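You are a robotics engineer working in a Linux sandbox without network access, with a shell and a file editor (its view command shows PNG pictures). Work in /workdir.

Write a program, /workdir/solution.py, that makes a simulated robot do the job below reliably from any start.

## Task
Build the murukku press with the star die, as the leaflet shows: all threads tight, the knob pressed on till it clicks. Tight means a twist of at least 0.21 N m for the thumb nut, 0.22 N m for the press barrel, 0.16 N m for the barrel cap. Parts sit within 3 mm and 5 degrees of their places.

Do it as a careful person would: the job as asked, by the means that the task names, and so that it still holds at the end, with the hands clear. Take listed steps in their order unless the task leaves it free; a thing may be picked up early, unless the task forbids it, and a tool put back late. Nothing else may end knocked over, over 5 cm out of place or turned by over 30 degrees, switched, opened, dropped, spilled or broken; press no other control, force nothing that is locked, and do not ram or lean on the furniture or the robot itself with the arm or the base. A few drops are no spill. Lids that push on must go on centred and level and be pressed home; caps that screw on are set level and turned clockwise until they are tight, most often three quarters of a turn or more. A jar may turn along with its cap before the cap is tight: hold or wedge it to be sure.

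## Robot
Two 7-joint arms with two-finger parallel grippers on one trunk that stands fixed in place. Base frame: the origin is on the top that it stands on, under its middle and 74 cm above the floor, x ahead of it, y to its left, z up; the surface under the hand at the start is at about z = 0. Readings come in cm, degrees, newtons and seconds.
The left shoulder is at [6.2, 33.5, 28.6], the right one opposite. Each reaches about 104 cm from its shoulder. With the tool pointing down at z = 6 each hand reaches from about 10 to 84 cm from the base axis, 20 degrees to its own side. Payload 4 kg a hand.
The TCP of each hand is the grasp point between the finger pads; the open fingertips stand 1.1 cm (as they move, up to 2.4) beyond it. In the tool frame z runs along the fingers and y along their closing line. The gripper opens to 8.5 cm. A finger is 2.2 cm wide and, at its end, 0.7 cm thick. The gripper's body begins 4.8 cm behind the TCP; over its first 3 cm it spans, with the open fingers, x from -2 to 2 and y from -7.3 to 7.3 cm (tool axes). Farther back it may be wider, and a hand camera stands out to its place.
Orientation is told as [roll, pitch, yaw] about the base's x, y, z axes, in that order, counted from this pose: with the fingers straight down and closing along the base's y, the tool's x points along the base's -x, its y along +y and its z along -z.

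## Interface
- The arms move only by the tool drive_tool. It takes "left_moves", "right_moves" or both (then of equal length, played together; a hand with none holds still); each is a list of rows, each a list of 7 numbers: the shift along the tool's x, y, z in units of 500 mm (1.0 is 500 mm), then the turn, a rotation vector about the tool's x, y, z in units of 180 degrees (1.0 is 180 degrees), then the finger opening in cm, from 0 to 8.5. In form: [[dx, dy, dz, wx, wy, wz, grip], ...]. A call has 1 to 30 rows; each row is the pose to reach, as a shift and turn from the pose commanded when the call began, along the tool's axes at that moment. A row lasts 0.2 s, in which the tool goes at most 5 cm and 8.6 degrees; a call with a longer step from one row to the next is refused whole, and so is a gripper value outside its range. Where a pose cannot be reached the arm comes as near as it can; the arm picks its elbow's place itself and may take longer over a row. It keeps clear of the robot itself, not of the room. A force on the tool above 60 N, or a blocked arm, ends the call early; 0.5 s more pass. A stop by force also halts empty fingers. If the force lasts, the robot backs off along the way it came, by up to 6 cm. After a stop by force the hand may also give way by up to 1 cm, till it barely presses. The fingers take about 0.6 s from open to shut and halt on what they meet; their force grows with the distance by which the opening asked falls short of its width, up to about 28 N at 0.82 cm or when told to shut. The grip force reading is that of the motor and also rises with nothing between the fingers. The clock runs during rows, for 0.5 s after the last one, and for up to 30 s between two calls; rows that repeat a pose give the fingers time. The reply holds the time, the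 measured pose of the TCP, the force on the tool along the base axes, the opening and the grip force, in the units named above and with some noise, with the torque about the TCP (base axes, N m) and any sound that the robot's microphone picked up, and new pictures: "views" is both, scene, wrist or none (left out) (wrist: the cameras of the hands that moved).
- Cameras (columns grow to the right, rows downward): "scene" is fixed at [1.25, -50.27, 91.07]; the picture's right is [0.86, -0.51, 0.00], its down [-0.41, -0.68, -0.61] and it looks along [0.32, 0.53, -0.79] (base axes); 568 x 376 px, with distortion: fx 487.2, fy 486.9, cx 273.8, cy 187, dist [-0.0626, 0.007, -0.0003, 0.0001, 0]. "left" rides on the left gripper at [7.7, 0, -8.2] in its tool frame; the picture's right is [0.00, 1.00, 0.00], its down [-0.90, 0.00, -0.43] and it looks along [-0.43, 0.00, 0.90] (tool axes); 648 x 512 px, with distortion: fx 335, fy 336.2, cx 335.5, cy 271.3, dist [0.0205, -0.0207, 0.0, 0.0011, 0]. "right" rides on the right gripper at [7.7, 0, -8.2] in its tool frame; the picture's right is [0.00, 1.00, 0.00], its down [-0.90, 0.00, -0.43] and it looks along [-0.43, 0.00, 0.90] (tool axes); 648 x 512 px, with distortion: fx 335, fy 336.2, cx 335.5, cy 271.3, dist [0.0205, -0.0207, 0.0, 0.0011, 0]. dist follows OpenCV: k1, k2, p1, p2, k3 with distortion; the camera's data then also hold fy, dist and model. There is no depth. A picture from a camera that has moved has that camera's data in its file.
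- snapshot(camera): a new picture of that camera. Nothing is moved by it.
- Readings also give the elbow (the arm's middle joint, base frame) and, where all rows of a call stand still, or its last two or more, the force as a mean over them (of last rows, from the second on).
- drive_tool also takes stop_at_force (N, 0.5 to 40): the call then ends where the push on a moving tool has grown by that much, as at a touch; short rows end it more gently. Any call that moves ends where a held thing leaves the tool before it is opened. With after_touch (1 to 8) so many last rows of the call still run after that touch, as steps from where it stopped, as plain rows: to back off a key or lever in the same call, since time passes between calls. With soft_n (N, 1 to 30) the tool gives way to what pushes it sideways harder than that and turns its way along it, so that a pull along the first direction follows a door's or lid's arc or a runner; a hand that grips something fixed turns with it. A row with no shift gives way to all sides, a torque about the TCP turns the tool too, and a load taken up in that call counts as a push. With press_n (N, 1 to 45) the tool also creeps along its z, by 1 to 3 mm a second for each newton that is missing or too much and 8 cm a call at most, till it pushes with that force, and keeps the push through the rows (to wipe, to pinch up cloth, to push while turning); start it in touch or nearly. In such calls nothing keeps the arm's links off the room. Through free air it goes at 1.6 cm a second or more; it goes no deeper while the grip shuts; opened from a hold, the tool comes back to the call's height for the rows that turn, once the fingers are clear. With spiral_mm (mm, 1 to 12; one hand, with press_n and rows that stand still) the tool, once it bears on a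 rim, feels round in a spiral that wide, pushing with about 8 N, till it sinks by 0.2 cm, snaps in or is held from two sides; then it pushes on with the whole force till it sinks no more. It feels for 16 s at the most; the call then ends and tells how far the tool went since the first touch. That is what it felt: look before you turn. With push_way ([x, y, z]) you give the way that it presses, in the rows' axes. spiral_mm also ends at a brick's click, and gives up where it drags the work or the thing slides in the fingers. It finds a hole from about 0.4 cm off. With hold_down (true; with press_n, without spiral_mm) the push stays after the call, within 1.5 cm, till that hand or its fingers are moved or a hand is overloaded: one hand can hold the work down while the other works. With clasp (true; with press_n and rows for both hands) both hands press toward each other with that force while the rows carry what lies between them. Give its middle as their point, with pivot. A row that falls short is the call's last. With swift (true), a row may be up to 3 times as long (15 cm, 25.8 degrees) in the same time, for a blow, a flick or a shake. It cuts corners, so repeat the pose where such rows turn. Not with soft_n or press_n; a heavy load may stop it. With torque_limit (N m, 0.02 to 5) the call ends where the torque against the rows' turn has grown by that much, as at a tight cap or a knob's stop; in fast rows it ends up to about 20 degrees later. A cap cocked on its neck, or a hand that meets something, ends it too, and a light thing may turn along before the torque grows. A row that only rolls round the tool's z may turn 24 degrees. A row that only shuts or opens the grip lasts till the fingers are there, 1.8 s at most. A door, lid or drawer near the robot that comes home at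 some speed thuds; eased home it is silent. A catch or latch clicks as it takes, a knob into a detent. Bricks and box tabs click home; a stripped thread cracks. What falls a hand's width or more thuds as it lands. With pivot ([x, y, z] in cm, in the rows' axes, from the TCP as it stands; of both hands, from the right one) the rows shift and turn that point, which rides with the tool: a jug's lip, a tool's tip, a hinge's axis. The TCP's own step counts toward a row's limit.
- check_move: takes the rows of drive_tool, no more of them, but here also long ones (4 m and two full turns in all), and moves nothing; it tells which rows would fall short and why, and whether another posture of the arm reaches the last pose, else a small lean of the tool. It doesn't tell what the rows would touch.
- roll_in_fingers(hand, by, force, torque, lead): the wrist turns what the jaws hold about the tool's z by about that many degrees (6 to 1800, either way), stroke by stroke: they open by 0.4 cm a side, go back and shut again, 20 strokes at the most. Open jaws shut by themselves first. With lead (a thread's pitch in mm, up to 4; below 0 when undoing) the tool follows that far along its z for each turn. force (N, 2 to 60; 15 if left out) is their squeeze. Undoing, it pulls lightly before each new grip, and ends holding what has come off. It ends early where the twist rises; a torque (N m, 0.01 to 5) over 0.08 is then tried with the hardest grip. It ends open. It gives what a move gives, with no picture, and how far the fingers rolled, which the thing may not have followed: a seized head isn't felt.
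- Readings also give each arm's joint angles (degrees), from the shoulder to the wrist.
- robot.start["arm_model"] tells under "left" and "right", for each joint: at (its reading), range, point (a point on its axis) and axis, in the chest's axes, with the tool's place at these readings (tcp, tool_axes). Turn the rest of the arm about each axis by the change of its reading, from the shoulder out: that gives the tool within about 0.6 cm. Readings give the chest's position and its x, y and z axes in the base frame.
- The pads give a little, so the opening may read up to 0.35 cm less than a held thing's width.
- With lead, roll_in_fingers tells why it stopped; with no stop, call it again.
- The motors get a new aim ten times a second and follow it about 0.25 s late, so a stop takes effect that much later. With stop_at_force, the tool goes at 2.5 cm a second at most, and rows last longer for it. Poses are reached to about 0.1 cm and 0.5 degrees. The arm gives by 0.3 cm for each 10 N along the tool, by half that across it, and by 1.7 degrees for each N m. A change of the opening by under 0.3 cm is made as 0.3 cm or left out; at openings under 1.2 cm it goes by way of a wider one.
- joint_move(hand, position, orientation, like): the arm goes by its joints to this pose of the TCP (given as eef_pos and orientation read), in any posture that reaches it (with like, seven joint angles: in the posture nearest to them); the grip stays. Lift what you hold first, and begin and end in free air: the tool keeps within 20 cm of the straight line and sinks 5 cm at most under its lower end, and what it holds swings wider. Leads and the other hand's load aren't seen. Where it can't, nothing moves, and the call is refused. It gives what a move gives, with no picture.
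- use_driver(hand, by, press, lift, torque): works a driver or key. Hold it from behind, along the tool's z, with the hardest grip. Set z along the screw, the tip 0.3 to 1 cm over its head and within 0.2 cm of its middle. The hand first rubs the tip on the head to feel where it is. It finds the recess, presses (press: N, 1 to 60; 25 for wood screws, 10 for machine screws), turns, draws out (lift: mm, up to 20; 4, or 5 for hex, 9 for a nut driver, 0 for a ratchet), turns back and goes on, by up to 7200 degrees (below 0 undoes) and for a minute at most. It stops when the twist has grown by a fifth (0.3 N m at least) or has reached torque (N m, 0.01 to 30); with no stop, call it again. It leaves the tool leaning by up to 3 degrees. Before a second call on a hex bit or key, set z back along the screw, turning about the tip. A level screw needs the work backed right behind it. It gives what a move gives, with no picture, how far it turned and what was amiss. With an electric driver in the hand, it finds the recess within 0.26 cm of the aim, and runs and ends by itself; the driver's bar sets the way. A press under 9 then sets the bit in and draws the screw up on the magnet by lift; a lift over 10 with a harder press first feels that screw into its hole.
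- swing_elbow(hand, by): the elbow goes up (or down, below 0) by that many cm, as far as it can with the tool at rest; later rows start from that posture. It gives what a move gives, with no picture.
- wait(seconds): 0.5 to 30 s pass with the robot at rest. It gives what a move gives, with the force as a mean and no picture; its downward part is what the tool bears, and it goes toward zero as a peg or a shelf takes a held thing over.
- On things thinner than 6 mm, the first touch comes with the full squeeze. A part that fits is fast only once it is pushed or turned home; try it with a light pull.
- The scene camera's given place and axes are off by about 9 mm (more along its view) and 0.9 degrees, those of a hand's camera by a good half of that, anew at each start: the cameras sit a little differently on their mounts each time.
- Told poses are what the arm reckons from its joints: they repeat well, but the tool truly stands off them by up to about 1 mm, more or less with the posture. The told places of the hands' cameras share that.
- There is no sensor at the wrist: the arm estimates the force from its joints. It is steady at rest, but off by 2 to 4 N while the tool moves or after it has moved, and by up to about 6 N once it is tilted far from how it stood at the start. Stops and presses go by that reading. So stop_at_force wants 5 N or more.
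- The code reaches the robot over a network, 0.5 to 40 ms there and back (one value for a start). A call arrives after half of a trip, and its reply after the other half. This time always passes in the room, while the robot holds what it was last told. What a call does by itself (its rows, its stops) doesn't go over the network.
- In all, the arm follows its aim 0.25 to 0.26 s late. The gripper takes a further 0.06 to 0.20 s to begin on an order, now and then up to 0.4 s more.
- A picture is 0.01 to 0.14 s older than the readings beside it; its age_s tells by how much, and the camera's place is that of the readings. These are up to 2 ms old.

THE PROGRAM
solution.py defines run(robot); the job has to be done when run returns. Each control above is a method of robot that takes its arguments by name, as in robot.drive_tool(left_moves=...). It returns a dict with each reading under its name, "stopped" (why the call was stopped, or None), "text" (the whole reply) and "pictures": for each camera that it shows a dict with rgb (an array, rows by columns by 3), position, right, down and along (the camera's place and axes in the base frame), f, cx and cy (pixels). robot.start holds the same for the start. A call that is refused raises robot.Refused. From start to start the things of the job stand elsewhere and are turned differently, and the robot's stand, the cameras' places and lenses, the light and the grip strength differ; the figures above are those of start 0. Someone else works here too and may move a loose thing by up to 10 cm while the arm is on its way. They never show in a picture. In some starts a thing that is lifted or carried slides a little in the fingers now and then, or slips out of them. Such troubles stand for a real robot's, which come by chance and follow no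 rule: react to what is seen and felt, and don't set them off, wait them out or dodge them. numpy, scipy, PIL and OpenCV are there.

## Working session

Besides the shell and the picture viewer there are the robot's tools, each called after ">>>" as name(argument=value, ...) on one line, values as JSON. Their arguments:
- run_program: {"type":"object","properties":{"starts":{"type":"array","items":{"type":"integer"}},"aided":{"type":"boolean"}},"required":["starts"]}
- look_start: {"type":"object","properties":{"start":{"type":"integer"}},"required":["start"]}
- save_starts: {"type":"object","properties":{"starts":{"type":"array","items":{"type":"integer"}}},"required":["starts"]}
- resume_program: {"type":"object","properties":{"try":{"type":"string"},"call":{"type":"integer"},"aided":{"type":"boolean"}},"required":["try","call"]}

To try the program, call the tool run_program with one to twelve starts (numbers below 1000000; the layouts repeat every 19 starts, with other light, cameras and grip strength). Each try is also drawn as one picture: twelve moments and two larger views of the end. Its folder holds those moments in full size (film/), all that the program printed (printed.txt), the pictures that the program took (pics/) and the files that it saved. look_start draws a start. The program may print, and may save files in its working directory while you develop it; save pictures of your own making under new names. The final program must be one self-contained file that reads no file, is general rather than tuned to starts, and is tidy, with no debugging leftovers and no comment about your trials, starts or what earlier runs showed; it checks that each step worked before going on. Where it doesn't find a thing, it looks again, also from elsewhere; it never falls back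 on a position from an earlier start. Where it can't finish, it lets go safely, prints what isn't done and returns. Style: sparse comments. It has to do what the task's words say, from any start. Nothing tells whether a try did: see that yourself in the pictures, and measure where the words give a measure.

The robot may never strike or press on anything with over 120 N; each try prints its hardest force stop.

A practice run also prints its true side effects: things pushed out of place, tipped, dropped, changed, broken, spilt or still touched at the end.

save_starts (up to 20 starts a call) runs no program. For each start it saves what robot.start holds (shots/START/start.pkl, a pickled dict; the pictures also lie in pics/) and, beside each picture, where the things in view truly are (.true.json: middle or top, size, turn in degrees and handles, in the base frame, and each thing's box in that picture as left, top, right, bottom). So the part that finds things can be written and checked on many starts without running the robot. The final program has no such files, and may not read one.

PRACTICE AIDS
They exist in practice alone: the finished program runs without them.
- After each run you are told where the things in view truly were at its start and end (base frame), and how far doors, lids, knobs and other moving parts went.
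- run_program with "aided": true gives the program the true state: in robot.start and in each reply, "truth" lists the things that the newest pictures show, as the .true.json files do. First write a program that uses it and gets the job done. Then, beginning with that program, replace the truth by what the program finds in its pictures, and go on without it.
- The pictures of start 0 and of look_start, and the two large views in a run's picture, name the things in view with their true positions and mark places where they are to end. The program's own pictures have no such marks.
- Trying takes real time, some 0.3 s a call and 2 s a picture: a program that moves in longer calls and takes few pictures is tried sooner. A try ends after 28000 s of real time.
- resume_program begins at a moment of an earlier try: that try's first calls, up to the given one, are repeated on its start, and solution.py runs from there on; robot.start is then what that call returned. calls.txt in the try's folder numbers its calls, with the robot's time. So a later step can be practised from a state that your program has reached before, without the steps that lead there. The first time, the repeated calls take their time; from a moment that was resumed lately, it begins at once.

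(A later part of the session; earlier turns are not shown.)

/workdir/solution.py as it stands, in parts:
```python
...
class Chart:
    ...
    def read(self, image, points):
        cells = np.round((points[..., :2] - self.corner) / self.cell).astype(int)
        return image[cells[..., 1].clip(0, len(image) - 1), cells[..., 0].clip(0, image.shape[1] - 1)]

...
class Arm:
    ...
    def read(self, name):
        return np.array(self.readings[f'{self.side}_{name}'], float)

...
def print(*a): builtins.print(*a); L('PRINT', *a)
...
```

```bash
cd /workdir; cat src/a_base.py src/c_vision.py
```

```text
"""Assembles the murukku press. Lengths are in cm, angles in degrees."""
import contextlib
import itertools

import cv2
import numpy as np
from scipy.spatial.transform import Rotation

X, Y, Z = np.eye(3)
HANDS = ('left', 'right')
DOWN = np.diag([-1.0, 1.0, -1.0])


class Trouble(Exception):
    """A step did not go as planned."""


class Refusal(Trouble):
    """The robot turned a call down and did not move."""


class NoWay(Trouble):
    """Things stand in the way of an arm, which did not move."""


class Covered(Trouble):
    """A part has fallen under the yoke, where no hand can get at it."""


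class NoThread(Trouble):
    """A part that screws on sank past the place where its thread should have begun."""


def best(options):
    """Of tuples that begin with a cost, the cheapest; None counts as no option."""
    return min(filter(None, options), key=lambda option: option[0], default=None)


# ---------------------------------------------------------------- geometry

def unit(v):
    v = np.asarray(v, float)
    return v / (np.linalg.norm(v, axis=-1, keepdims=True) + 1e-12)


def spin(axis, degrees):
    a = np.radians(np.asarray(degrees, float))[..., None, None]
    x, y, z = axis
    k = np.array([[0, -z, y], [z, 0, -x], [-y, x, 0]], float)
    return np.eye(3) + np.sin(a) * k + (1 - np.cos(a)) * (k @ k)


def turn(vector):
    return Rotation.from_rotvec(vector, degrees=True).as_matrix()


def turn_vector(matrix):
    return Rotation.from_matrix(matrix).as_rotvec(degrees=True)


def angle(a, b):
    return np.degrees(np.arccos(np.clip(unit(a) @ unit(b), -1, 1)))


def align(a, b):
    """The smallest rotation that takes direction a to direction b."""
    return turn(unit(np.cross(a, b)) * angle(a, b))


def bearing(v):
    return np.degrees(np.arctan2(v[..., 1], v[..., 0]))


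def wrap(degrees, period=360):
    return (degrees + period / 2) % period - period / 2


def apart(a, b):
    """Distance as seen from above."""
    return np.linalg.norm(np.asarray(a)[..., :2] - np.asarray(b)[..., :2], axis=-1)


class Pose:
    def __init__(self, p=(0, 0, 0), R=np.eye(3)):
        self.p, self.R = np.array(p, float), np.array(R, float)

    def __matmul__(self, other):
        return Pose(self(other.p), self.R @ other.R)

    def __call__(self, points):
        return np.asarray(points, float) @ self.R.T + self.p

    def __add__(self, shift):
        return Pose(self.p + shift, self.R)

    def local(self, points):
        return (points - self.p) @ self.R

    def inverse(self):
        return Pose(-self.p @ self.R, self.R.T)

    @property
    def axis(self):
        return self.R[:, 2]

    @property
    def tilt(self):
        return angle(self.axis, Z)


# ---------------------------------------------------------------- shapes

class Lathe:
    """A body of revolution about an upright axis; the (r, z) outline runs anticlockwise."""
    CELL = 0.02

    def __init__(self, outline, x=0.0, y=0.0):
        self.outline, self.at = np.array(outline, float), np.array([x, y, 0.0])
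        self.low = self.outline[:, 1].min() - 0.1
        cells = np.round((self.outline - [0, self.low]) / self.CELL).astype(np.int32)
        self.table = np.zeros(cells.max(0)[::-1] + 5, np.uint8)
        cv2.fillPoly(self.table, [cells], 1)

    def holds(self, points):
        r = np.hypot(points[..., 0] - self.at[0], points[..., 1] - self.at[1])
        rows, columns = self.table.shape
        i = np.clip((points[..., 2] - self.low) / self.CELL + 0.5, 0, rows - 1).astype(int)
        return self.table[i, np.minimum(r / self.CELL + 0.5, columns - 1).astype(int)] > 0

    def distance(self, points):
        flat = np.stack([apart(points, self.at), points[..., 2]], -1)[..., None, :] - self.outline
        sides = np.roll(self.outline, -1, 0) - self.outline
        along = np.clip((flat * sides).sum(-1) / (sides ** 2).sum(-1), 0, 1)[..., None]
        return np.linalg.norm(flat - along * sides, axis=-1).min(-1) * ~self.holds(points)

    def faces(self):
        ends = np.roll(self.outline, -1, 0)
        return self.outline, ends, unit((ends - self.outline)[:, ::-1] * [1, -1])

    def edges(self, eye):
        """Points, tangents and outward directions of the rims and of the outline seen from eye."""
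        starts, ends, normals = self.faces()
        eye = eye - self.at
        for a, b, n, before, last in zip(starts, ends, normals, np.roll(normals, 1, 0), np.roll(starts, 1, 0)):
            bend, width = before[0] * n[1] - before[1] * n[0], np.linalg.norm([b - a, a - last], axis=1).min()
            if a[0] > 0 and bend > 0 and width > 0.1:
                out = spin(Z, np.linspace(0, 360, int(12 + 14 * a[0]), endpoint=False))[:, :, 0]
                if bend < 0.85 and width > 0.5:
                    # A rounded rim shows only where it is part of the outline.
                    sight = np.c_[out @ eye, np.full(len(out), eye[2])] - a
                    out = out[(sight @ n) * (sight @ before) < 0]
                m = unit(n + before)
                yield self.at + out * a[0] + Z * a[1], np.cross(Z, out), out * m[0] + Z * m[1]
            count = int(np.linalg.norm(b - a) / 0.33)
            if count and min(a[0], b[0]) > 0 and n[0] > 0.3:
                c = (a[0] - n[1] / n[0] * (eye[2] - a[1])) / (np.hypot(*eye[:2]) + 1e-9)
                if abs(c) < 1:
                    along = a + (b - a) * ((np.arange(count) + 0.5) / count)[:, None]
                    for side in (-1, 1):
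                        out = spin(Z, bearing(eye) + side * np.degrees(np.arccos(c)))[:, 0]
                        plane = np.array([out, Z])
                        yield (self.at + along @ plane, np.tile(unit(b - a) @ plane, (count, 1)),
                               np.tile(n @ plane, (count, 1)))

    def skin(self, pitch):
        for a, b, n in zip(*self.faces()):
            count = int(np.linalg.norm(b - a) / pitch + 0.7)
            for r, z in a + (b - a) * ((np.arange(count) + 0.5) / max(count, 1))[:, None]:
                out = spin(Z, np.linspace(0, 360, int(6.3 * r / pitch), endpoint=False))[:, :, 0]
                yield self.at + out * r + Z * z, out * n[0] + Z * n[1]


class Block:
    def __init__(self, length, width, low, high, x=0.0):
        self.at = np.array([x, 0, (low + high) / 2])
        self.half = np.array([length, width, high - low]) / 2

    def holds(self, points):
        return (np.abs(points - self.at) < self.half).all(-1)

    def distance(self, points):
        return np.linalg.norm(np.maximum(np.abs(points - self.at) - self.half, 0), axis=-1)

    def edges(self, eye):
        for (along, across), side, level in itertools.product(((X, Y), (Y, X)), (-1, 1), (-1, 1)):
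            count = int(self.half @ along * 4.1)
            corner = across * side + Z * level
            steps = np.linspace(-0.9, 0.9, count)[:, None]
            yield (self.at + (corner + along * steps) * self.half, np.tile(along, (count, 1)),
                   np.tile(unit(corner), (count, 1)))

    def skin(self, pitch):
        for k, side in itertools.product(range(3), (-1, 1)):
            counts = np.maximum(1, (2 * self.half / pitch).astype(int))
            axes = [[side] if i == k else (np.arange(n) + 0.5) / n * 2 - 1 for i, n in enumerate(counts)]
            grid = np.array(list(itertools.product(*axes)))
            yield self.at + grid * self.half, np.tile(np.eye(3)[k] * side, (len(grid), 1))


# ---------------------------------------------------------------- seeing

CAMERA_MOUNT = np.array([7.7, 0, -8.2])
ON_TABLE = (2, 2, 0.01, 0.01, 0.01, 10)


def ramp(values, low, high):
    return np.clip((values - low) / (high - low), 0, 1)


def colour_maps(rgb):
    """How much each pixel looks like each material, judged against the blue of the table."""
    red, green, blue = cv2.split(np.log(cv2.GaussianBlur(rgb.astype(np.float32), (0, 0), 0.7) + 10))
    warmth, lime = red - blue, green - (red + blue) / 2
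    bluish = (blue > 4.2) & (warmth > -0.7) & (warmth < -0.1) & (np.abs(lime - 0.05) < 0.1)
    if bluish.sum() > 2000:
        counts, bins = np.histogram(warmth[bluish], 15, (-0.7, -0.1))
        table = bluish & (np.abs(warmth - bins[counts.argmax()] - 0.02) < 0.06)
        warmth, lime = warmth - np.median(warmth[table]), lime - np.median(lime[table])
    else:
        warmth, lime = warmth + 0.3, lime - 0.05
    lit = ramp(np.maximum(red, blue), 3.3, 3.7)
    warm, deep, yellow = ramp(warmth, 0.12, 0.3) * lit, ramp(warmth, 0.5, 0.7), ramp(lime, 0.02, 0.07)
    return {'warm': warm, 'brass': warm * yellow, 'pale': warm * (1 - yellow) * (1 - deep),
            'wood': warm * (1 - yellow) * np.maximum(deep, ramp(lime, -0.06, -0.1)),
            'table': ramp(np.abs(warmth) + 2 * np.abs(lime), 0.3, 0.17) * lit}


def finger_outlines(gap):
    """Point sets in the tool frame whose hulls cover the hand where its camera sees it."""
    tip, pad = fingertips(gap), gap / 2
    finger = [(1.15, pad, tip), (1.15, pad + 0.8, tip), (1.15, pad + 1.5, tip - 0.9),
              (1.15, pad + 2, tip - 3.8), (1.15, pad, tip - 3.8)]
    links = [(1.5, pad - 0.3, tip - 3.6), (1.5, pad + 2.3, tip - 3.4), (2, pad + 3.3, tip - 4.8),
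             (2, 7.3, -6.5), (2, 1, -6.5)]
    return [np.vstack([np.multiply(points, [side, hand, 1]) for side in (-1, 1)])
            for points in (finger, links) for hand in (-1, 1)] + [
        np.array([(x, y, -4.7) for x in (-2.1, 2.1, 5) for y in (-3, 3)]) - np.outer([0, 0, 0, 0, 1, 1], 3 * Z)]


class View:
    """A picture of a hand's camera, with the place it was taken from."""

    def __init__(self, picture, arm, balls):
        self.picture, self.arm, self.balls = picture, arm, balls
        self.tool, self.gap = arm.pose, arm.gap
        self.axes = np.column_stack([picture['right'], picture['down'], picture['along']])
        tones = cv2.GaussianBlur(np.log(picture['rgb'].astype(np.float32) + 40), (0, 0), 0.8)
        self.tones = 1.7 * tones - 0.7 * tones.mean(2, keepdims=True)
        self.colours = colour_maps(picture['rgb'])
        self.mask(MAST)

    @property
    def camera(self):
        return Pose(self.tool(CAMERA_MOUNT), self.axes) @ Pose(self.arm.eye[:3], turn(self.arm.eye[3:]))

    def project(self, points):
        seen, lens = self.camera.local(points), self.picture
        x, y = (seen[..., k] / np.maximum(seen[..., 2], 0.2) for k in (0, 1))
        k1, k2, p1, p2, k3 = lens['dist']
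        r = np.minimum(x * x + y * y, 2)
        radial = 1 + r * (k1 + r * (k2 + r * k3))
        u = (x * radial + 2 * p1 * x * y + p2 * (r + 2 * x * x)) * lens['f'] + lens['cx']
        v = (y * radial + 2 * p2 * x * y + p1 * (r + 2 * y * y)) * lens['fy'] + lens['cy']
        return np.stack([u, v], -1).clip(-5000, 5000).astype(np.float32)

    def mask(self, things):
        """Notes for each pixel how far it sees before the robot or one of these things is in the way."""
        corners = unit(np.array([d for d in itertools.product((-1, 0, 1), repeat=3) if any(d)]))
        clouds = ([self.tool(points) for points in finger_outlines(self.gap)]
                  + [ball[:3] + corners * ball[3] * 1.1 for ball in self.balls]
                  + [thing.pose(thing.shape.cloud) for thing in things])
        self.sight, camera = np.full(self.tones.shape[:2], 500, np.float32), self.camera
        for nearest, cloud in sorted(((np.linalg.norm(cloud - camera.p, axis=1).min(), cloud) for cloud in clouds),
                                     key=lambda entry: -entry[0]):
            cloud = cloud[unit(camera.local(cloud))[:, 2] > 0.3]
            if len(cloud) > 2:
                cv2.fillConvexPoly(self.sight, cv2.convexHull(self.project(cloud).astype(np.int32)), nearest - 2)
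        self.sight = cv2.erode(self.sight, np.ones((7, 7)), borderValue=0)

    def sample(self, image, pixels):
        flat = pixels.ndim == 2
        values = cv2.remap(image, pixels[None] if flat else pixels, None, cv2.INTER_LINEAR)
        return values[0] if flat else values

    def visible(self, points, things):
        _, across, ahead = self.tool.local(points).T
        between_pads = (np.abs(across) < self.gap / 2 - 0.2) & (ahead < 6)
        distances = np.where(between_pads, 1, np.linalg.norm(points - self.camera.p, axis=1))
        shown = self.sample(self.sight, self.project(points)) > distances
        rays = points[shown, None] + unit(self.camera.p - points[shown])[:, None] * np.geomspace(0.03, 14, 60)[:, None]
        shown[shown] = ~np.any([thing.shape.holds(thing.pose.local(rays)).any(1) for thing in things], 0)
        return shown

    def edges(self, thing, others, reach):
        """The thing's visible edge points, their normals in the picture, and the nearest steps of colour."""
        points, tangents, outward = thing.shape.edges(thing.pose.local(self.camera.p))
        shown = self.visible(thing.pose(points + outward * 0.04), [thing, *others])
        if shown.sum() < 8:
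            return None
        points, tangents = thing.pose(points[shown]), tangents[shown] @ thing.pose.R.T
        pixels = self.project(points)
        normals = unit(self.project(points + tangents * 0.05) - pixels)[:, ::-1] * [1, -1]
        offsets = np.arange(-reach - 1, reach + 1.01, 0.25)
        lines = (pixels[:, None] + normals[:, None] * offsets[:, None]).astype(np.float32)
        profile = cv2.remap(self.tones, lines, None, cv2.INTER_CUBIC, borderMode=cv2.BORDER_REPLICATE)
        steps, offsets = np.linalg.norm(profile[:, 8:] - profile[:, :-8], axis=2), offsets[4:-4]
        crest = np.pad((steps[:, 1:-1] >= steps[:, 2:]) & (steps[:, 1:-1] >= steps[:, :-2]), ((0, 0), (1, 1)))
        peak = np.argmax(steps * crest * np.exp(-(offsets / reach) ** 2 / 2), 1)
        return points, normals, offsets[peak], ramp(steps[np.arange(len(peak)), peak] * (peak > 0), 0.04, 0.19)


def fit(views, thing, span=0.7, slack=ON_TABLE, others=(), axes=np.eye(3), arms=()):
    """Draws the thing's edges onto those that the pictures show within span of them, and returns its pose.

    slack is how far it may shift and turn along the axes; the cameras of the given arms are set right as well.
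    """
    first, pivot = thing.pose, thing.middle
    stiffness = np.concatenate([slack] + [[0.6] * 3 + [0.7] * 3] * len(arms)) ** -2.0
    state = np.concatenate([np.zeros(6)] + [arm.eye for arm in arms])
    for width in span * 0.7 ** np.arange(2 + np.log(span / 0.2) / 0.35):
        rows, misses, weights, reaches = [], [], [], []
        for view in views:
            reach = max(2, round(view.picture['f'] * width / np.linalg.norm(pivot - view.camera.p)))
            found = view.edges(thing, others, reach)
            if found:
                points, normals, offsets, strength = found
                camera = view.camera
                seen = camera.local(points)
                pull = np.c_[normals, -(normals * seen[:, :2]).sum(1) / seen[:, 2]] * view.picture['f'] / seen[:, 2:]
                push = pull @ camera.R.T
                lever = np.radians(np.cross(points - pivot - axes @ state[:3], push))
                eye = -np.hstack([pull, np.radians(np.cross(seen, pull))])
                rows.append(np.hstack([push @ axes, lever @ axes] + [eye * (arm is view.arm) for arm in arms]))
                misses.append(offsets)
                weights.append(strength)
                reaches.append(np.full(len(offsets), reach))
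        if not rows:
            break
        rows, misses, weights, reaches = map(np.concatenate, (rows, misses, weights, reaches))
        step = np.zeros(len(state))
        for _ in range(8):
            weighted = rows.T * weights / (1 + ((misses - rows @ step) * 3 / reaches) ** 2)
            step = np.linalg.solve(weighted @ rows + np.diag(stiffness), weighted @ misses - stiffness * state)
        state = state + step
        R = turn(axes @ state[3:6])
        thing = thing.at(Pose(pivot + axes @ state[:3] - R @ pivot, R) @ first)
        for arm, eye in zip(arms, state[6:].reshape(-1, 6)):
            arm.eye = eye
    return thing.pose


def likeness(views, thing, others=()):
    """From 0 to 1: how well edges and colour bear out that the thing is there."""
    edges, coloured, area = [], 0, 1
    skin, normals = thing.pose(thing.shape.cloud + thing.shape.normals * 0.05), thing.shape.normals @ thing.pose.R.T
    for view in views:
        found = view.edges(thing, others, 3)
        if found:
            edges += list(found[3] * ramp(np.abs(found[2]), 2, 0.8))
            facing = (unit(view.camera.p - skin) * normals).sum(1) ** 2 * view.visible(skin, [thing, *others])
            coloured += facing @ view.sample(view.colours[thing.colour], view.project(skin))
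            area += facing.sum()
    return sum(edges) / (len(edges) + 4) * ramp(coloured / area, 0, 0.5)


class Chart:
    """A grid over the table, on which pictures are laid as seen from above."""

    def __init__(self, middle=(35, 0), half=(50, 70), cell=0.25):
        self.corner, self.cell = np.subtract(middle[:2], half), cell
        xs, ys = (np.arange(0, 2 * size, cell) for size in half)
        self.points = np.dstack([*np.meshgrid(xs + self.corner[0], ys + self.corner[1]), np.zeros((len(ys), len(xs)))])

    def read(self, image, points):
        cells = np.round((points[..., :2] - self.corner) / self.cell).astype(int)
        return image[cells[..., 1].clip(0, len(image) - 1), cells[..., 0].clip(0, image.shape[1] - 1)]

    def gaps(self, marked):
        """For each cell, how far it is to the nearest marked one."""
        return cv2.distanceTransform((~marked).astype(np.uint8), cv2.DIST_L2, 5).clip(0, 1000) * self.cell

    def layers(self, views, colour, level):
        """What each view shows of that colour at that height, and how well it sees each cell."""
        points, values, weights = self.points + Z * level, [], []
        for view in views:
            pixels = view.project(points)
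            values.append(view.sample(view.colours[colour], pixels))
            ways = view.camera.p - points
            distances = np.linalg.norm(ways, axis=-1)
            weights.append((view.sample(view.sight, pixels) > distances) * (ways[..., 2] / distances) ** 4)
        return np.array(values), np.array(weights)

    def peaks(self, images, kernels, turns, count):
        """The places where the kernels, turned alike, suit their images best, as poses."""
        middle, top, which = ((len(kernels[0]) - 1) / 2,) * 2, -1.0, 0
        for degrees in turns:
            matrix = cv2.getRotationMatrix2D(middle, -degrees, 1)
            response = sum(cv2.filter2D(np.float32(image), -1, cv2.warpAffine(np.float32(kernel), matrix, kernel.shape),
                                        borderType=cv2.BORDER_CONSTANT) for image, kernel in zip(images, kernels))
            which, top = np.where(response > top, degrees, which), np.maximum(response, top)
        for _ in range(count):
            cell = np.unravel_index(top.argmax(), top.shape)
            if top[cell] < 0.15:
                break
            yield Pose(self.points[cell], spin(Z, which[cell]))
            top[apart(self.points, self.points[cell]) < 2.5] = -1

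    def search(self, views, thing, rest, count=3, others=()):
        """Places where the thing may be in that rest pose, as (likeness, pose). It is matched slice by slice."""
        points, normals = thing.shape.skin(self.cell * 0.6)
        cloud, normals = rest(points), normals @ rest.R.T
        low, high = cloud[:, 2].min(), cloud[:, 2].max()
        levels = np.linspace(low, high, 2 * int((high - low) / 1.7) + 3)[1::2]
        half = int((apart(cloud, 0 * X).max() + 1.5) / self.cell)
        disc = cv2.getStructuringElement(cv2.MORPH_ELLIPSE, (3, 3))
        images, insides, arounds = [], [], []
        for level in levels:
            values, weights = self.layers(views, thing.colour, level)
            images.append((values * weights).sum(0) / (weights.sum(0) + 1e-3))
            near = cloud[np.abs(cloud[:, 2] - level) <= (high - low) / len(levels) / 2 + 0.01]
            columns, rows = np.round(near[:, :2] / self.cell).astype(int).T + half
            inside = np.zeros((2 * half + 1,) * 2, np.float32)
            inside[rows, columns] = 1
            insides.append(inside)
            arounds.append(cv2.dilate(inside, disc, iterations=round(1 / self.cell)) - inside)
        kernels = np.array(insides) / np.sum(insides) - 0.85 * np.array(arounds) / np.sum(arounds)
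        if thing.shape.round and abs(rest.axis[2]) > 0.99:
            turns = [0]
        else:
            turns = np.arange(0, 360, 4 if half * self.cell > 6.5 else 10)
        found = []
        for place in self.peaks(images, kernels, turns, count):
            pose = fit(views, thing.at(place @ rest), min(1.1, 0.3 * thing.shape.reach), others=others)
            found.append((likeness(views, thing.at(pose), others), pose))
        return found

    def leaflet(self, views):
        """Finds the leaflet by its foot, where the table shows in front of it and at both ends."""
        values, weights = self.layers(views, 'table', 0.2)
        covered = (1 - (values * (weights > 0)).max(0)) * self.layers(views, 'warm', 0.2)[0].max(0)
        x, y = np.meshgrid(*[np.arange(-int(25 / self.cell), int(25 / self.cell) + 1) * self.cell] * 2)
        behind, within = (x > 0) & (x < 4), np.abs(y) < 21
        areas = behind & within, (x < 0) & (x > -1.5) & within, behind & ~within & (np.abs(y) < 24)
        kernel = sum(share * area / area.sum() for share, area in zip((1, -0.6, -0.4), areas))
        found = []
        for place in self.peaks([covered], [kernel], range(0, 360, 3), 8):
            sheet = Thing(LEAFLET, place @ Pose(Z * 0.2, spin(Y, -LEAFLET_SLOPE)), 'pale')
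            pose = fit(views, sheet, 2)
            found.append((likeness(views, sheet.at(pose)), pose))
        return found
```

```bash
cd /workdir; cat src/e_room.py; cat dev/build.sh
```

```text
# ---------------------------------------------------------------- ways through the room

def upright(p, camera):
    """The tool pointing down at p, with its camera toward that bearing."""
    return Pose(p, spin(Z, camera + 180) @ DOWN)


class Clutter(Thing):
    """Large patches that are neither bare table nor a known thing."""
    HEIGHT = 8.5

    def __init__(self, chart, patches):
        super().__init__(None, Pose())
        self.chart, self.gaps = chart, chart.gaps(patches)

    def distance(self, points, radii=0.0):
        return np.hypot(self.chart.read(self.gaps, points), np.maximum(points[..., 2] - self.HEIGHT, 0)) - radii


class Room:
    """What the arms have to keep clear of."""

    def __init__(self, arms):
        self.arms, self.things, self.floor, self.tight = arms, list(MAST), 0.0, False
        self.chance = np.random.default_rng(0)

    def other(self, arm):
        return self.arms[arm is self.arms[0]]

    def clearance(self, balls, skip=()):
        """For each set of balls, the least gap to the things that stand in the room."""
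        gaps = [thing.distance(balls[..., :3], balls[..., 3]).min(-1)
                for thing in self.things if thing.pose and thing not in skip]
        return np.min(gaps, 0)

    def arm_clearance(self, arm, q, gap=None, skip=(), beside=None):
        """The same for an arm in many postures, also to the other arm as it stands or in the posture beside."""
        other = self.other(arm)
        balls = arm.balls(q, gap)
        links = balls[..., 3] > 4.1
        balls[..., 3] += links
        stout = balls[:, balls[0, :, 3] > 1.4]
        theirs = other.balls((other.joints if beside is None else beside)[None])[0]
        hand = balls[:, :-10]
        robot = np.min([gap_between(stout, theirs[theirs[:, 3] > 0.9]) - 1.5,
                        other.column.distance(balls[..., :3], balls[..., 3]).min(-1) - 0.7,
                        arm.column.distance(hand[..., :3], hand[..., 3]).min(-1) - 0.7], 0)
        return np.min([self.clearance(balls, skip), robot + 1.2 * self.tight,
                       (stout[..., 2] - stout[..., 3]).min(-1)], 0)

    def hand_clearance(self, tool, gaps, skip):
        balls = np.vstack([carried(hand_balls(gap), tool.p[None], tool.R[None]) for gap in gaps])
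        return self.clearance(balls, skip).min() if (balls[..., 2] - balls[..., 3]).min() > 0.08 else -1

    def approach(self, arm, contact, shifts, gaps, skip=(), start=None, rolling=False, beside=None):
        """The best posture from which the tool can go straight to contact and leave it by each of the shifts.

        Returns (cost in seconds, posture at the end of the first shift), or None.
        """
        if self.hand_clearance(contact, gaps, skip) < 0.2:
            return None
        options, beside = [], self.other(arm).parking if beside is None else beside
        for q in arm.chain.solve(contact):
            ways = [arm.chain.follow(q, shift) for shift in shifts]
            if rolling:
                ways += [arm.chain.follow(q, 0 * Z, roll) for roll in (-90, 180)]
            if any(way is None for way in ways[:len(shifts)]):
                continue
            postures = np.vstack([way for way in ways if way is not None])
            room = self.arm_clearance(arm, postures, gaps[0], skip, beside).min()
            if room > 0.2:
                doubt = (12 * max(0, 1.5 - room) + max(0, 20 - arm.chain.slack(postures).min()) / 3
                         + 8 * sum(way is None for way in ways))
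                time = np.abs(ways[0][-1] - (arm.joints if start is None else start)).max() / 20
                options.append((doubt + time + abs(q[2]) / 5, ways[0][-1]))
                if doubt < 4:
                    break
        return best(options)

    def leeway(self, arm, a, b):
        """The least gap that arm and load keep on the way of the joints from a to b."""
        count = int((np.abs(b - a) / [2, 2, 3, 3, 5, 4, 8]).max()) + 2
        q = np.linspace(a, b, count)
        p, R, _, _ = arm.chain.forward(q)
        gaps = np.minimum(self.arm_clearance(arm, q), p[:, 2] - 2.4 - self.floor)
        if arm.load:
            cloud = arm.hold(arm.load.shape.cloud)
            balls = carried(np.c_[cloud, np.full(len(cloud), 0.3)], p, R)
            for rest in (self.clearance(balls), balls[..., 2].min(-1),
                         *(each.column.distance(balls[..., :3], 0.3).min(-1) for each in self.arms)):
                gaps = np.minimum(gaps, rest)
        return gaps.min()

    def low_ways(self, arm, goal):
        """Ways on which the load stays low, so that it cannot fall far, and is high only next to the higher end."""
        chain = arm.chain

        def underside(q):
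            return (chain.pose(q) @ arm.hold)(arm.load.shape.cloud)[:, 2].min()

        low, high = sorted((arm.joints, goal), key=underside)
        way, drop = (chain.pose(low).p - chain.pose(high).p) * [1, 1, 0], underside(high) - underside(low)
        for lift, distance, degrees in itertools.product((0, 3), (10, 14, 19), (0, -40, 40, -80, 80)):
            aside = spin(Z, degrees) @ unit(way) * distance
            if drop > lift + 2.5 and apart(way, aside) < np.linalg.norm(way):
                vias = (chain.shifted(low, Z * lift) if lift else []) + chain.shifted(high, aside + Z * (lift - drop))
                for vias in (vias, vias + chain.shifted(high, aside)):
                    yield vias if high is goal else vias[::-1]

    def route(self, arm, goal):
        """Postures that lead to the goal posture, as low and direct as the room allows; None if none do."""
        start, chain, known = arm.joints, arm.chain, {}
        top = max(chain.pose(start).p[2], chain.pose(goal).p[2])

        def raised(q, height, aside=0 * X):
            rise = height - chain.pose(q).p[2]
            return chain.shifted(q, Z * rise + aside) if rise > 1 else []

        def candidates(tries):
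            if arm.load:
                yield from self.low_ways(arm, goal)
            yield []
            for extra in (0, 5, 11, 19, 30):
                up, down = raised(start, top + extra), raised(goal, top + extra)
                yield from (up, down, up + down)
            for _ in range(tries):
                levels, aside = top + self.chance.choice([0, 5, 11, 19], 3), self.chance.normal(0, [4, 4, 0], (3, 3))
                middle = (start + goal) / 2 + self.chance.normal(0, [20, 8, 20, 8, 15, 8, 30])
                between = raised(middle, levels[1] + 5, aside[1] * 2) if self.chance.random() < 0.5 else []
                yield raised(start, levels[0], aside[0]) + between + raised(goal, levels[2], aside[2])

        def leeway(a, b):
            key = a.tobytes(), b.tobytes()
            if key not in known:
                known[key] = self.leeway(arm, a, b)
            return known[key]

        ends = min(leeway(start, start), max(leeway(goal, goal), 0.3))
        for margin, tries in ((1.5, 20), (0.7, 60), (0.3, 100)):
            for vias in candidates(tries):
                if all(leeway(a, b) > min(margin, ends - 0.2) for a, b in zip([start] + vias, vias + [goal])):
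                    return vias + [goal]
        return None
cd /workdir; cat src/[a-f]_*.py > /tmp/w/final.py
if [ "$1" = final ]; then cp /tmp/w/final.py solution.py; else cat /tmp/w/final.py dev/wrap.py $1 > solution.py; fi
```

```bash
cd /workdir; mkdir -p /tmp/w; bash dev/build.sh final; rm -rf /tmp/w/src_038; cp -r src /tmp/w/src_038; awk 'length>120{print FILENAME": "FNR}' solution.py; wc -l solution.py; grep -n "truth\|open(\|pickle\|time\.\|TODO\|debug" solution.py; python3 - <<'EOF'
import ast,re,collections
s=open('/workdir/solution.py').read(); t=ast.parse(s)
words=collections.Counter(re.findall(r'[A-Za-z_]\w*',s))
names=set()
for n in ast.walk(t):
    if isinstance(n,(ast.FunctionDef,ast.ClassDef)): names.add(n.name)
    if isinstance(n,ast.Name) and isinstance(n.ctx,ast.Store): names.add(n.id)
    if isinstance(n,ast.Attribute) and isinstance(n.ctx,ast.Store): names.add(n.attr)
    if isinstance(n,ast.arg): names.add(n.arg)
print([n for n in names if words[n]<2])
for f in ast.walk(t):
    if isinstance(f,ast.FunctionDef):
        st={n.id for n in ast.walk(f) if isinstance(n,ast.Name) and isinstance(n.ctx,ast.Store)}|{a.arg for a in f.args.args}
        ld={n.id for n in ast.walk(f) if isinstance(n,ast.Name) and isinstance(n.ctx,ast.Load)}
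        u=st-ld-{'_','self'}
        if u: print(f.name,u)
EOF
```

```text
1757 solution.py
655:    """The kinematics of one arm, for many postures at a time."""
['run', '__add__', '__call__', '__matmul__']
edges {'eye'}
```

>>> run_program(starts=[104,105,106,107,108,109,110,111,112,113,114,115])

```text
start 104: the program ran to its end; ended at 1303 s after 395 calls; force stops 0; side effects: none; picture: runs/038_start104/film.png
truly, at the start (base frame, cm): press yoke middle [17.2, 38.9, 1.1], turned -97.0 degrees; star die middle [41.6, 33.4, 2.9], turned -90.0 degrees; plunger middle [24.0, -12.7, 6.1], turned 180.0 degrees; thumb nut middle [28.1, 36.6, 0.8], turned 20.0 degrees; thumb nut middle [10.7, 17.8, 0.8], turned -152.0 degrees; press barrel middle [42.3, 20.6, 2.4], turned 9.0 degrees; barrel cap middle [25.0, 0.5, 1.1], turned 174.0 degrees; plunger knob middle [19.7, 8.1, 2.0], turned 111.0 degrees; noodle die middle [41.7, 41.4, 2.9], turned -90.0 degrees; die rest middle [41.6, 37.4, 1.3], turned -90.0 degrees; press leaflet middle [58.5, 16.7, 13.3], turned -89.0 degrees; dough basin middle [45.0, 70.0, 4.1], turned -90.0 degrees; murukku tray middle [45.0, -30.0, 1.1], turned -2.0 degrees
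truly, at the end (base frame, cm): press yoke middle [29.0, 20.0, 7.3], turned -90.0 degrees; plunger middle [29.0, 20.0, 13.7], turned -150.0 degrees; thumb nut middle [29.0, 13.0, 8.1], turned 67.0 degrees; thumb nut middle [29.0, 27.0, 8.1], turned 175.0 degrees; press barrel middle [29.0, 20.0, 11.3], turned -162.0 degrees; barrel cap middle [29.0, 20.0, 15.2], turned 140.0 degrees; plunger knob middle [29.0, 20.0, 20.4], turned 84.0 degrees
yoke: it slipped from the fingers
The press is built.

start 105: the program ran to its end; ended at 1245 s after 375 calls; force stops 0; side effects: none; picture: runs/038_start105/film.png
truly, at the start (base frame, cm): press yoke middle [21.5, 3.5, 1.1], turned -76.0 degrees; star die middle [42.3, 1.3, 2.9], turned -90.0 degrees; plunger middle [37.6, -43.1, 6.1], turned 44.0 degrees; thumb nut middle [24.0, -9.2, 0.8], turned -67.0 degrees; thumb nut middle [26.7, 16.3, 0.8], turned 34.0 degrees; press barrel middle [20.3, -26.4, 2.4], turned -57.0 degrees; barrel cap middle [47.6, -10.6, 1.1], turned 168.0 degrees; plunger knob middle [37.7, -34.2, 2.0], turned -115.0 degrees; noodle die middle [42.4, 9.3, 2.9], turned -90.0 degrees; die rest middle [42.4, 5.3, 1.3], turned -90.0 degrees; press leaflet middle [64.7, -19.5, 13.3], turned -88.0 degrees
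truly, at the end (base frame, cm): press yoke middle [34.0, -15.0, 7.3], turned -90.0 degrees; plunger middle [34.1, -15.0, 13.7], turned 128.0 degrees; thumb nut middle [34.0, -22.0, 8.1], turned -153.0 degrees; thumb nut middle [34.0, -8.0, 8.1], turned 5.0 degrees; press barrel middle [34.0, -15.0, 11.3], turned 167.0 degrees; barrel cap middle [34.0, -15.0, 15.2], turned -132.0 degrees; plunger knob middle [34.1, -15.0, 20.4], turned -56.0 degrees
thumb nut: stopped (left hand): the held thing left the tool; the commanded pose is now the measured one
knob: stopped (right hand): the held thing left the tool; the commanded pose is now the measured one
The press is built.

start 106: the program ran to its end; ended at 1615 s after 430 calls; force stops 0; side effects: none; picture: runs/038_start106/film.png
truly, at the start (base frame, cm): press yoke middle [23.3, 18.3, 1.1], turned 126.0 degrees; star die middle [49.0, 14.3, 2.9], turned -56.0 degrees; plunger middle [54.1, -8.5, 6.1], turned 180.0 degrees; thumb nut middle [46.9, 0.6, 0.8], turned 175.0 degrees; thumb nut middle [22.8, -10.6, 0.8], turned 85.0 degrees; press barrel middle [43.7, -39.1, 2.4], turned 35.0 degrees; barrel cap middle [27.2, -19.9, 1.1], turned 77.0 degrees; plunger knob middle [43.3, -30.4, 2.0], turned -170.0 degrees; noodle die middle [44.5, 20.9, 2.9], turned -56.0 degrees; die rest middle [46.8, 17.6, 1.3], turned -56.0 degrees; press leaflet middle [68.7, -1.9, 13.3], turned -87.0 degrees; murukku tray middle [55.0, -60.0, 1.1], turned -2.0 degrees; dough basin middle [55.0, 40.0, 4.1], turned -90.0 degrees
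truly, at the end (base frame, cm): press yoke middle [39.0, -10.0, 7.3], turned 90.0 degrees; star die middle [39.0, -10.0, 7.3], turned -115.0 degrees; plunger middle [39.0, -10.0, 13.7], turned 180.0 degrees; thumb nut middle [39.0, -3.0, 8.1], turned -167.0 degrees; thumb nut middle [39.0, -17.0, 8.1], turned 52.0 degrees; press barrel middle [39.0, -10.0, 11.3], turned 74.0 degrees; barrel cap middle [39.0, -10.0, 15.2], turned -16.0 degrees; plunger knob middle [39.0, -10.0, 20.4], turned -110.0 degrees
cap: it meets no thread
The press is built.

start 107: the program ran to its end; ended at 2533 s after 744 calls; force stops 0; side effects: none; picture: runs/038_start107/film.png
truly, at the start (base frame, cm): press yoke middle [26.1, 13.6, 1.1], turned -135.0 degrees; star die middle [52.0, 3.0, 2.9], turned -106.0 degrees; plunger middle [25.2, -23.4, 6.1], turned -32.0 degrees; thumb nut middle [45.7, -22.6, 0.8], turned 110.0 degrees; thumb nut middle [47.0, -4.9, 0.8], turned 155.0 degrees; press barrel middle [52.8, -13.2, 2.4], turned 28.0 degrees; barrel cap middle [15.6, -24.3, 1.1], turned -56.0 degrees; plunger knob middle [28.4, -6.8, 2.0], turned -25.0 degrees; noodle die middle [54.2, 10.7, 2.9], turned -106.0 degrees; die rest middle [53.1, 6.9, 1.3], turned -106.0 degrees; murukku tray middle [55.0, -60.0, 1.1], turned -2.0 degrees; press leaflet middle [69.8, -20.7, 13.3], turned -91.0 degrees; dough basin middle [55.0, 40.0, 4.1], turned -90.0 degrees
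truly, at the end (base frame, cm): press yoke middle [39.0, -10.1, 7.3], turned -90.0 degrees; star die middle [39.0, -10.0, 7.3], turned -136.0 degrees; plunger middle [39.1, -10.1, 13.7], turned -64.0 degrees; thumb nut middle [39.0, -3.0, 8.1], turned 44.0 degrees; thumb nut middle [39.0, -17.0, 8.1], turned 142.0 degrees; press barrel middle [39.0, -10.1, 11.3], turned -61.0 degrees; barrel cap middle [39.0, -10.1, 15.2], turned -120.0 degrees; plunger knob middle [39.1, -10.1, 20.4], turned -24.0 degrees
star die: it slipped from the fingers
cap: stopped (left hand): the held thing left the tool; the commanded pose is now the measured one
cap: it meets no thread
barrel: stopped (left hand): the held thing left the tool; the commanded pose is now the measured one
cap: it meets no thread
plunger: it slipped from the fingers
plunger: it is not to be seen
barrel: stopped (right hand): the held thing left the tool; the commanded pose is now the measured one
cap: stopped (right hand): the held thing left the tool; the commanded pose is now the measured one
cap: stopped (right hand): the held thing left the tool; the commanded pose is now the measured one
The press is built.

start 108: the program ran to its end; ended at 1091 s after 300 calls; force stops 0; side effects: none; picture: runs/038_start108/film.png
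truly, at the start (base frame, cm): press yoke middle [49.3, -4.8, 1.1], turned -97.0 degrees; star die middle [54.8, 10.2, 2.9], turned -88.0 degrees; plunger middle [25.0, -12.4, 6.1], turned 91.0 degrees; thumb nut middle [49.3, -26.9, 0.8], turned -130.0 degrees; thumb nut middle [37.5, 22.6, 0.8], turned 74.0 degrees; press barrel middle [45.9, -40.9, 2.4], turned -94.0 degrees; barrel cap middle [59.8, -35.4, 1.1], turned 7.0 degrees; plunger knob middle [36.4, -34.0, 2.0], turned 46.0 degrees; noodle die middle [54.5, 18.2, 2.9], turned -88.0 degrees; die rest middle [54.7, 14.2, 1.3], turned -88.0 degrees; press leaflet middle [69.5, -7.7, 13.3], turned -91.0 degrees; murukku tray middle [55.0, -60.0, 1.1], turned -2.0 degrees; dough basin middle [55.0, 40.0, 4.1], turned -90.0 degrees
truly, at the end (base frame, cm): press yoke middle [39.0, -10.1, 7.3], turned -90.0 degrees; plunger middle [39.1, -10.0, 13.7], turned 121.0 degrees; thumb nut middle [39.0, -17.0, 8.1], turned -106.0 degrees; thumb nut middle [39.0, -3.0, 8.1], turned 62.0 degrees; press barrel middle [39.0, -10.1, 11.3], turned -131.0 degrees; barrel cap middle [39.0, -10.1, 15.2], turned 65.0 degrees; plunger knob middle [39.1, -10.0, 20.4], turned 46.0 degrees
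The press is built.

start 109: the program ran to its end; ended at 1199 s after 340 calls; force stops 0; side effects: none; picture: runs/038_start109/film.png
truly, at the start (base frame, cm): press yoke middle [23.9, 14.5, 1.1], turned -90.0 degrees; star die middle [49.2, 15.6, 2.9], turned -67.0 degrees; plunger middle [43.4, -29.3, 6.1], turned 5.0 degrees; thumb nut middle [36.3, 6.8, 0.8], turned 79.0 degrees; thumb nut middle [25.1, -0.5, 0.8], turned -166.0 degrees; press barrel middle [53.7, -7.1, 2.4], turned -58.0 degrees; barrel cap middle [53.4, -22.2, 1.1], turned 58.0 degrees; plunger knob middle [56.8, -36.8, 2.0], turned -149.0 degrees; die rest middle [47.7, 19.3, 1.3], turned -67.0 degrees; noodle die middle [46.1, 23.0, 2.9], turned -67.0 degrees; press leaflet middle [69.9, -9.6, 13.3], turned -91.0 degrees; murukku tray middle [55.0, -60.0, 1.1], turned -2.0 degrees; dough basin middle [55.0, 40.0, 4.1], turned -90.0 degrees
truly, at the end (base frame, cm): press yoke middle [39.0, -10.0, 7.3], turned -90.0 degrees; star die middle [39.0, -10.0, 7.3], turned -131.0 degrees; plunger middle [39.1, -10.0, 13.7], turned 44.0 degrees; thumb nut middle [39.0, -3.0, 8.1], turned 75.0 degrees; thumb nut middle [39.0, -17.0, 8.1], turned -118.0 degrees; press barrel middle [39.0, -10.0, 11.3], turned 168.0 degrees; barrel cap middle [39.0, -10.0, 15.2], turned 148.0 degrees; plunger knob middle [39.1, -10.0, 20.4], turned -89.0 degrees
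plunger: it slipped from the fingers
plunger: stopped (right hand): the held thing left the tool; the commanded pose is now the measured one
The press is built.

start 110: the program ran to its end; ended at 1118 s after 314 calls; force stops 0; side effects: none; picture: runs/038_start110/film.png
truly, at the start (base frame, cm): press yoke middle [40.6, 12.6, 1.1], turned 161.0 degrees; star die middle [59.2, -14.5, 2.9], turned 178.0 degrees; plunger middle [16.2, 20.2, 6.1], turned -75.0 degrees; thumb nut middle [35.2, -14.5, 0.8], turned 86.0 degrees; thumb nut middle [54.2, 13.5, 0.8], turned 163.0 degrees; press barrel middle [22.3, 0.2, 2.4], turned 73.0 degrees; barrel cap middle [9.2, -22.4, 1.1], turned 16.0 degrees; plunger knob middle [25.0, -16.7, 2.0], turned 164.0 degrees; press leaflet middle [35.4, -35.0, 13.3], turned -180.0 degrees; die rest middle [63.2, -14.6, 1.3], turned 178.0 degrees; noodle die middle [67.2, -14.8, 2.9], turned 178.0 degrees
truly, at the end (base frame, cm): press yoke middle [35.0, -4.0, 7.3], turned 180.0 degrees; plunger middle [35.0, -4.0, 13.7], turned -76.0 degrees; thumb nut middle [42.0, -4.0, 8.1], turned -165.0 degrees; thumb nut middle [28.0, -4.0, 8.1], turned 101.0 degrees; press barrel middle [35.0, -4.0, 11.3], turned -131.0 degrees; barrel cap middle [35.0, -4.0, 15.2], turned 16.0 degrees; plunger knob middle [35.0, -4.0, 20.4], turned 163.0 degrees; press leaflet middle [35.4, -35.0, 13.3], turned -180.0 degrees
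The press is built.

start 111: the program ran to its end; ended at 1991 s after 606 calls; force stops 0; side effects: none; picture: runs/038_start111/film.png
truly, at the start (base frame, cm): press yoke middle [4.8, 13.6, 1.1], turned 141.0 degrees; star die middle [38.5, 30.0, 2.9], turned -90.0 degrees; plunger middle [23.0, -14.3, 6.1], turned -135.0 degrees; thumb nut middle [38.3, 11.3, 0.8], turned -44.0 degrees; thumb nut middle [20.2, 27.5, 0.8], turned 45.0 degrees; press barrel middle [12.7, -2.1, 2.4], turned -167.0 degrees; barrel cap middle [34.9, -6.9, 1.1], turned -64.0 degrees; plunger knob middle [44.6, -18.8, 2.0], turned 131.0 degrees; noodle die middle [38.5, 38.0, 2.9], turned -90.0 degrees; press leaflet middle [54.1, 11.7, 13.3], turned -90.0 degrees; dough basin middle [40.0, 60.0, 4.1], turned -90.0 degrees; die rest middle [38.5, 34.0, 1.3], turned -90.0 degrees; murukku tray middle [40.0, -40.0, 1.1], turned -2.0 degrees
truly, at the end (base frame, cm): press yoke middle [24.0, 10.0, 7.3], turned 90.0 degrees; star die middle [23.9, 10.0, 7.3], turned -27.0 degrees; plunger middle [24.0, 10.0, 13.7], turned -91.0 degrees; thumb nut middle [24.0, 17.0, 8.1], turned -48.0 degrees; thumb nut middle [24.0, 3.0, 8.1], turned 123.0 degrees; press barrel middle [24.0, 10.0, 11.3], turned 159.0 degrees; barrel cap middle [24.0, 10.0, 15.2], turned 114.0 degrees; plunger knob middle [24.0, 10.0, 20.4], turned 161.0 degrees
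barrel: stopped (right hand): the held thing left the tool; the commanded pose is now the measured one
cap: it meets no thread
plunger: it slipped from the fingers
plunger: it slipped from the fingers
cap: stopped (right hand): the held thing left the tool; the commanded pose is now the measured one
cap: stopped (right hand): the held thing left the tool; the commanded pose is now the measured one
cap: it slipped from the fingers
The press is built.

start 112: the program ran to its end; ended at 1695 s after 454 calls; force stops 0; side effects: none; picture: runs/038_start112/film.png
truly, at the start (base frame, cm): press yoke middle [5.1, 14.4, 1.1], turned -86.0 degrees; star die middle [29.0, 24.6, 2.9], turned -109.0 degrees; plunger middle [35.6, -19.9, 6.1], turned 70.0 degrees; thumb nut middle [35.3, 2.7, 0.8], turned -152.0 degrees; thumb nut middle [12.9, 22.3, 0.8], turned -36.0 degrees; press barrel middle [33.3, -10.3, 2.4], turned -176.0 degrees; barrel cap middle [8.7, -15.3, 1.1], turned 147.0 degrees; plunger knob middle [21.5, -20.6, 2.0], turned -30.0 degrees; press leaflet middle [53.9, 5.9, 13.3], turned -90.0 degrees; noodle die middle [31.6, 32.1, 2.9], turned -109.0 degrees; die rest middle [30.3, 28.3, 1.3], turned -109.0 degrees; dough basin middle [40.0, 55.0, 4.1], turned -90.0 degrees; murukku tray middle [40.0, -45.0, 1.1], turned -2.0 degrees
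truly, at the end (base frame, cm): press yoke middle [23.9, 5.0, 7.3], turned -90.0 degrees; plunger middle [23.9, 5.0, 13.7], turned 65.0 degrees; thumb nut middle [24.0, -2.0, 8.1], turned -44.0 degrees; thumb nut middle [24.0, 12.0, 8.1], turned -97.0 degrees; press barrel middle [23.9, 5.0, 11.3], turned 58.0 degrees; barrel cap middle [23.9, 5.0, 15.2], turned 10.0 degrees; plunger knob middle [23.9, 5.0, 20.4], turned 23.0 degrees
cap: it meets no thread
The press is built.

start 113: the program ran to its end; ended at 1517 s after 419 calls; force stops 0; side effects: none; picture: runs/038_start113/film.png
truly, at the start (base frame, cm): press yoke middle [63.1, -3.1, 1.1], turned -176.0 degrees; star die middle [59.7, -16.1, 2.9], turned -174.0 degrees; plunger middle [24.4, -15.3, 6.1], turned -108.0 degrees; thumb nut middle [19.6, 6.1, 0.8], turned 50.0 degrees; thumb nut middle [47.1, 18.1, 0.8], turned 84.0 degrees; press barrel middle [2.1, -11.7, 2.4], turned 116.0 degrees; barrel cap middle [38.8, -18.4, 1.1], turned 26.0 degrees; plunger knob middle [13.5, -17.2, 2.0], turned -70.0 degrees; press leaflet middle [34.6, -35.0, 13.3], turned 180.0 degrees; die rest middle [63.7, -15.7, 1.3], turned -174.0 degrees; noodle die middle [67.7, -15.3, 2.9], turned -174.0 degrees
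truly, at the end (base frame, cm): press yoke middle [35.0, -4.0, 7.3], turned 180.0 degrees; plunger middle [35.0, -4.1, 13.7], turned -107.0 degrees; thumb nut middle [42.0, -4.0, 8.1], turned 130.0 degrees; thumb nut middle [28.0, -4.0, 8.1], turned -9.0 degrees; press barrel middle [35.0, -4.0, 11.3], turned 11.0 degrees; barrel cap middle [35.0, -4.0, 15.2], turned -151.0 degrees; plunger knob middle [35.0, -4.1, 20.4], turned -40.0 degrees; press leaflet middle [34.6, -35.0, 13.3], turned 180.0 degrees
cap: it meets no thread
The press is built.

start 114: the program ran to its end; ended at 1440 s after 402 calls; force stops 0; side effects: none; picture: runs/038_start114/film.png
truly, at the start (base frame, cm): press yoke middle [30.5, 21.7, 1.1], turned -46.0 degrees; star die middle [53.9, 9.8, 2.9], turned -90.0 degrees; plunger middle [58.6, -43.1, 6.1], turned 67.0 degrees; thumb nut middle [43.5, 16.9, 0.8], turned 69.0 degrees; thumb nut middle [50.5, -2.3, 0.8], turned 18.0 degrees; press barrel middle [53.4, -14.7, 2.4], turned -88.0 degrees; barrel cap middle [29.7, -15.1, 1.1], turned 81.0 degrees; plunger knob middle [41.5, -38.1, 2.0], turned 154.0 degrees; press leaflet middle [68.4, -10.9, 13.3], turned -91.0 degrees; noodle die middle [53.9, 17.8, 2.9], turned -90.0 degrees; die rest middle [53.9, 13.8, 1.3], turned -90.0 degrees; murukku tray middle [55.0, -60.0, 1.1], turned -2.0 degrees
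truly, at the end (base frame, cm): press yoke middle [39.0, -10.0, 7.3], turned -90.0 degrees; star die middle [39.0, -10.0, 7.3], turned -61.0 degrees; plunger middle [39.0, -10.0, 13.7], turned 67.0 degrees; thumb nut middle [39.0, -3.0, 8.1], turned 95.0 degrees; thumb nut middle [39.0, -17.0, 8.1], turned 77.0 degrees; press barrel middle [39.0, -10.0, 11.3], turned -130.0 degrees; barrel cap middle [39.0, -10.0, 15.2], turned 174.0 degrees; plunger knob middle [39.0, -10.0, 20.4], turned -179.0 degrees
yoke: stopped (left hand): the held thing left the tool; the commanded pose is now the measured one
thumb nut: stopped (left hand): the held thing left the tool; the commanded pose is now the measured one
knob: stopped (right hand): the held thing left the tool; the commanded pose is now the measured one
The press is built.

start 115: the program ran to its end; ended at 1895 s after 622 calls; force stops 0; side effects: none; picture: runs/038_start115/film.png
truly, at the start (base frame, cm): press yoke middle [18.7, 40.5, 1.1], turned -62.0 degrees; star die middle [41.9, 34.2, 2.9], turned -71.0 degrees; plunger middle [25.6, -7.6, 6.1], turned -121.0 degrees; thumb nut middle [19.1, 19.7, 0.8], turned -56.0 degrees; thumb nut middle [39.6, 24.9, 0.8], turned 108.0 degrees; press barrel middle [39.0, 14.7, 2.4], turned 140.0 degrees; barrel cap middle [44.3, -0.6, 1.1], turned 52.0 degrees; plunger knob middle [16.7, 3.3, 2.0], turned 117.0 degrees; noodle die middle [39.3, 41.7, 2.9], turned -71.0 degrees; die rest middle [40.6, 38.0, 1.3], turned -71.0 degrees; dough basin middle [45.0, 70.0, 4.1], turned -90.0 degrees; press leaflet middle [60.0, 28.1, 13.3], turned -90.0 degrees; murukku tray middle [45.0, -30.0, 1.1], turned -2.0 degrees
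truly, at the end (base frame, cm): press yoke middle [29.0, 20.0, 7.3], turned -90.0 degrees; plunger middle [29.0, 20.1, 13.7], turned -157.0 degrees; thumb nut middle [29.0, 13.0, 8.1], turned 90.0 degrees; thumb nut middle [29.0, 27.0, 8.1], turned 106.0 degrees; press barrel middle [29.0, 20.0, 11.4], turned -64.0 degrees; barrel cap middle [16.1, 14.1, 1.1], turned 125.0 degrees; plunger knob middle [11.4, 2.5, 2.0], turned 117.0 degrees
thumb nut: stopped (right hand): the held thing left the tool; the commanded pose is now the measured one
cap: it meets no thread
plunger: it slipped from the fingers
plunger: it is not to be seen
plunger: it is not to be seen
plunger: it is not to be seen
barrel: the fingers cannot get round it
barrel: the fingers cannot get round it
barrel: the fingers cannot get round it
barrel: the fingers cannot get round it
barrel: the fingers cannot get round it
barrel: the fingers cannot get round it
barrel: the fingers cannot get round it
barrel: the fingers cannot get round it
barrel: the fingers cannot get round it
Stopped: the barrel could not be handled. Not fitted: barrel, plunger, cap, knob.
```

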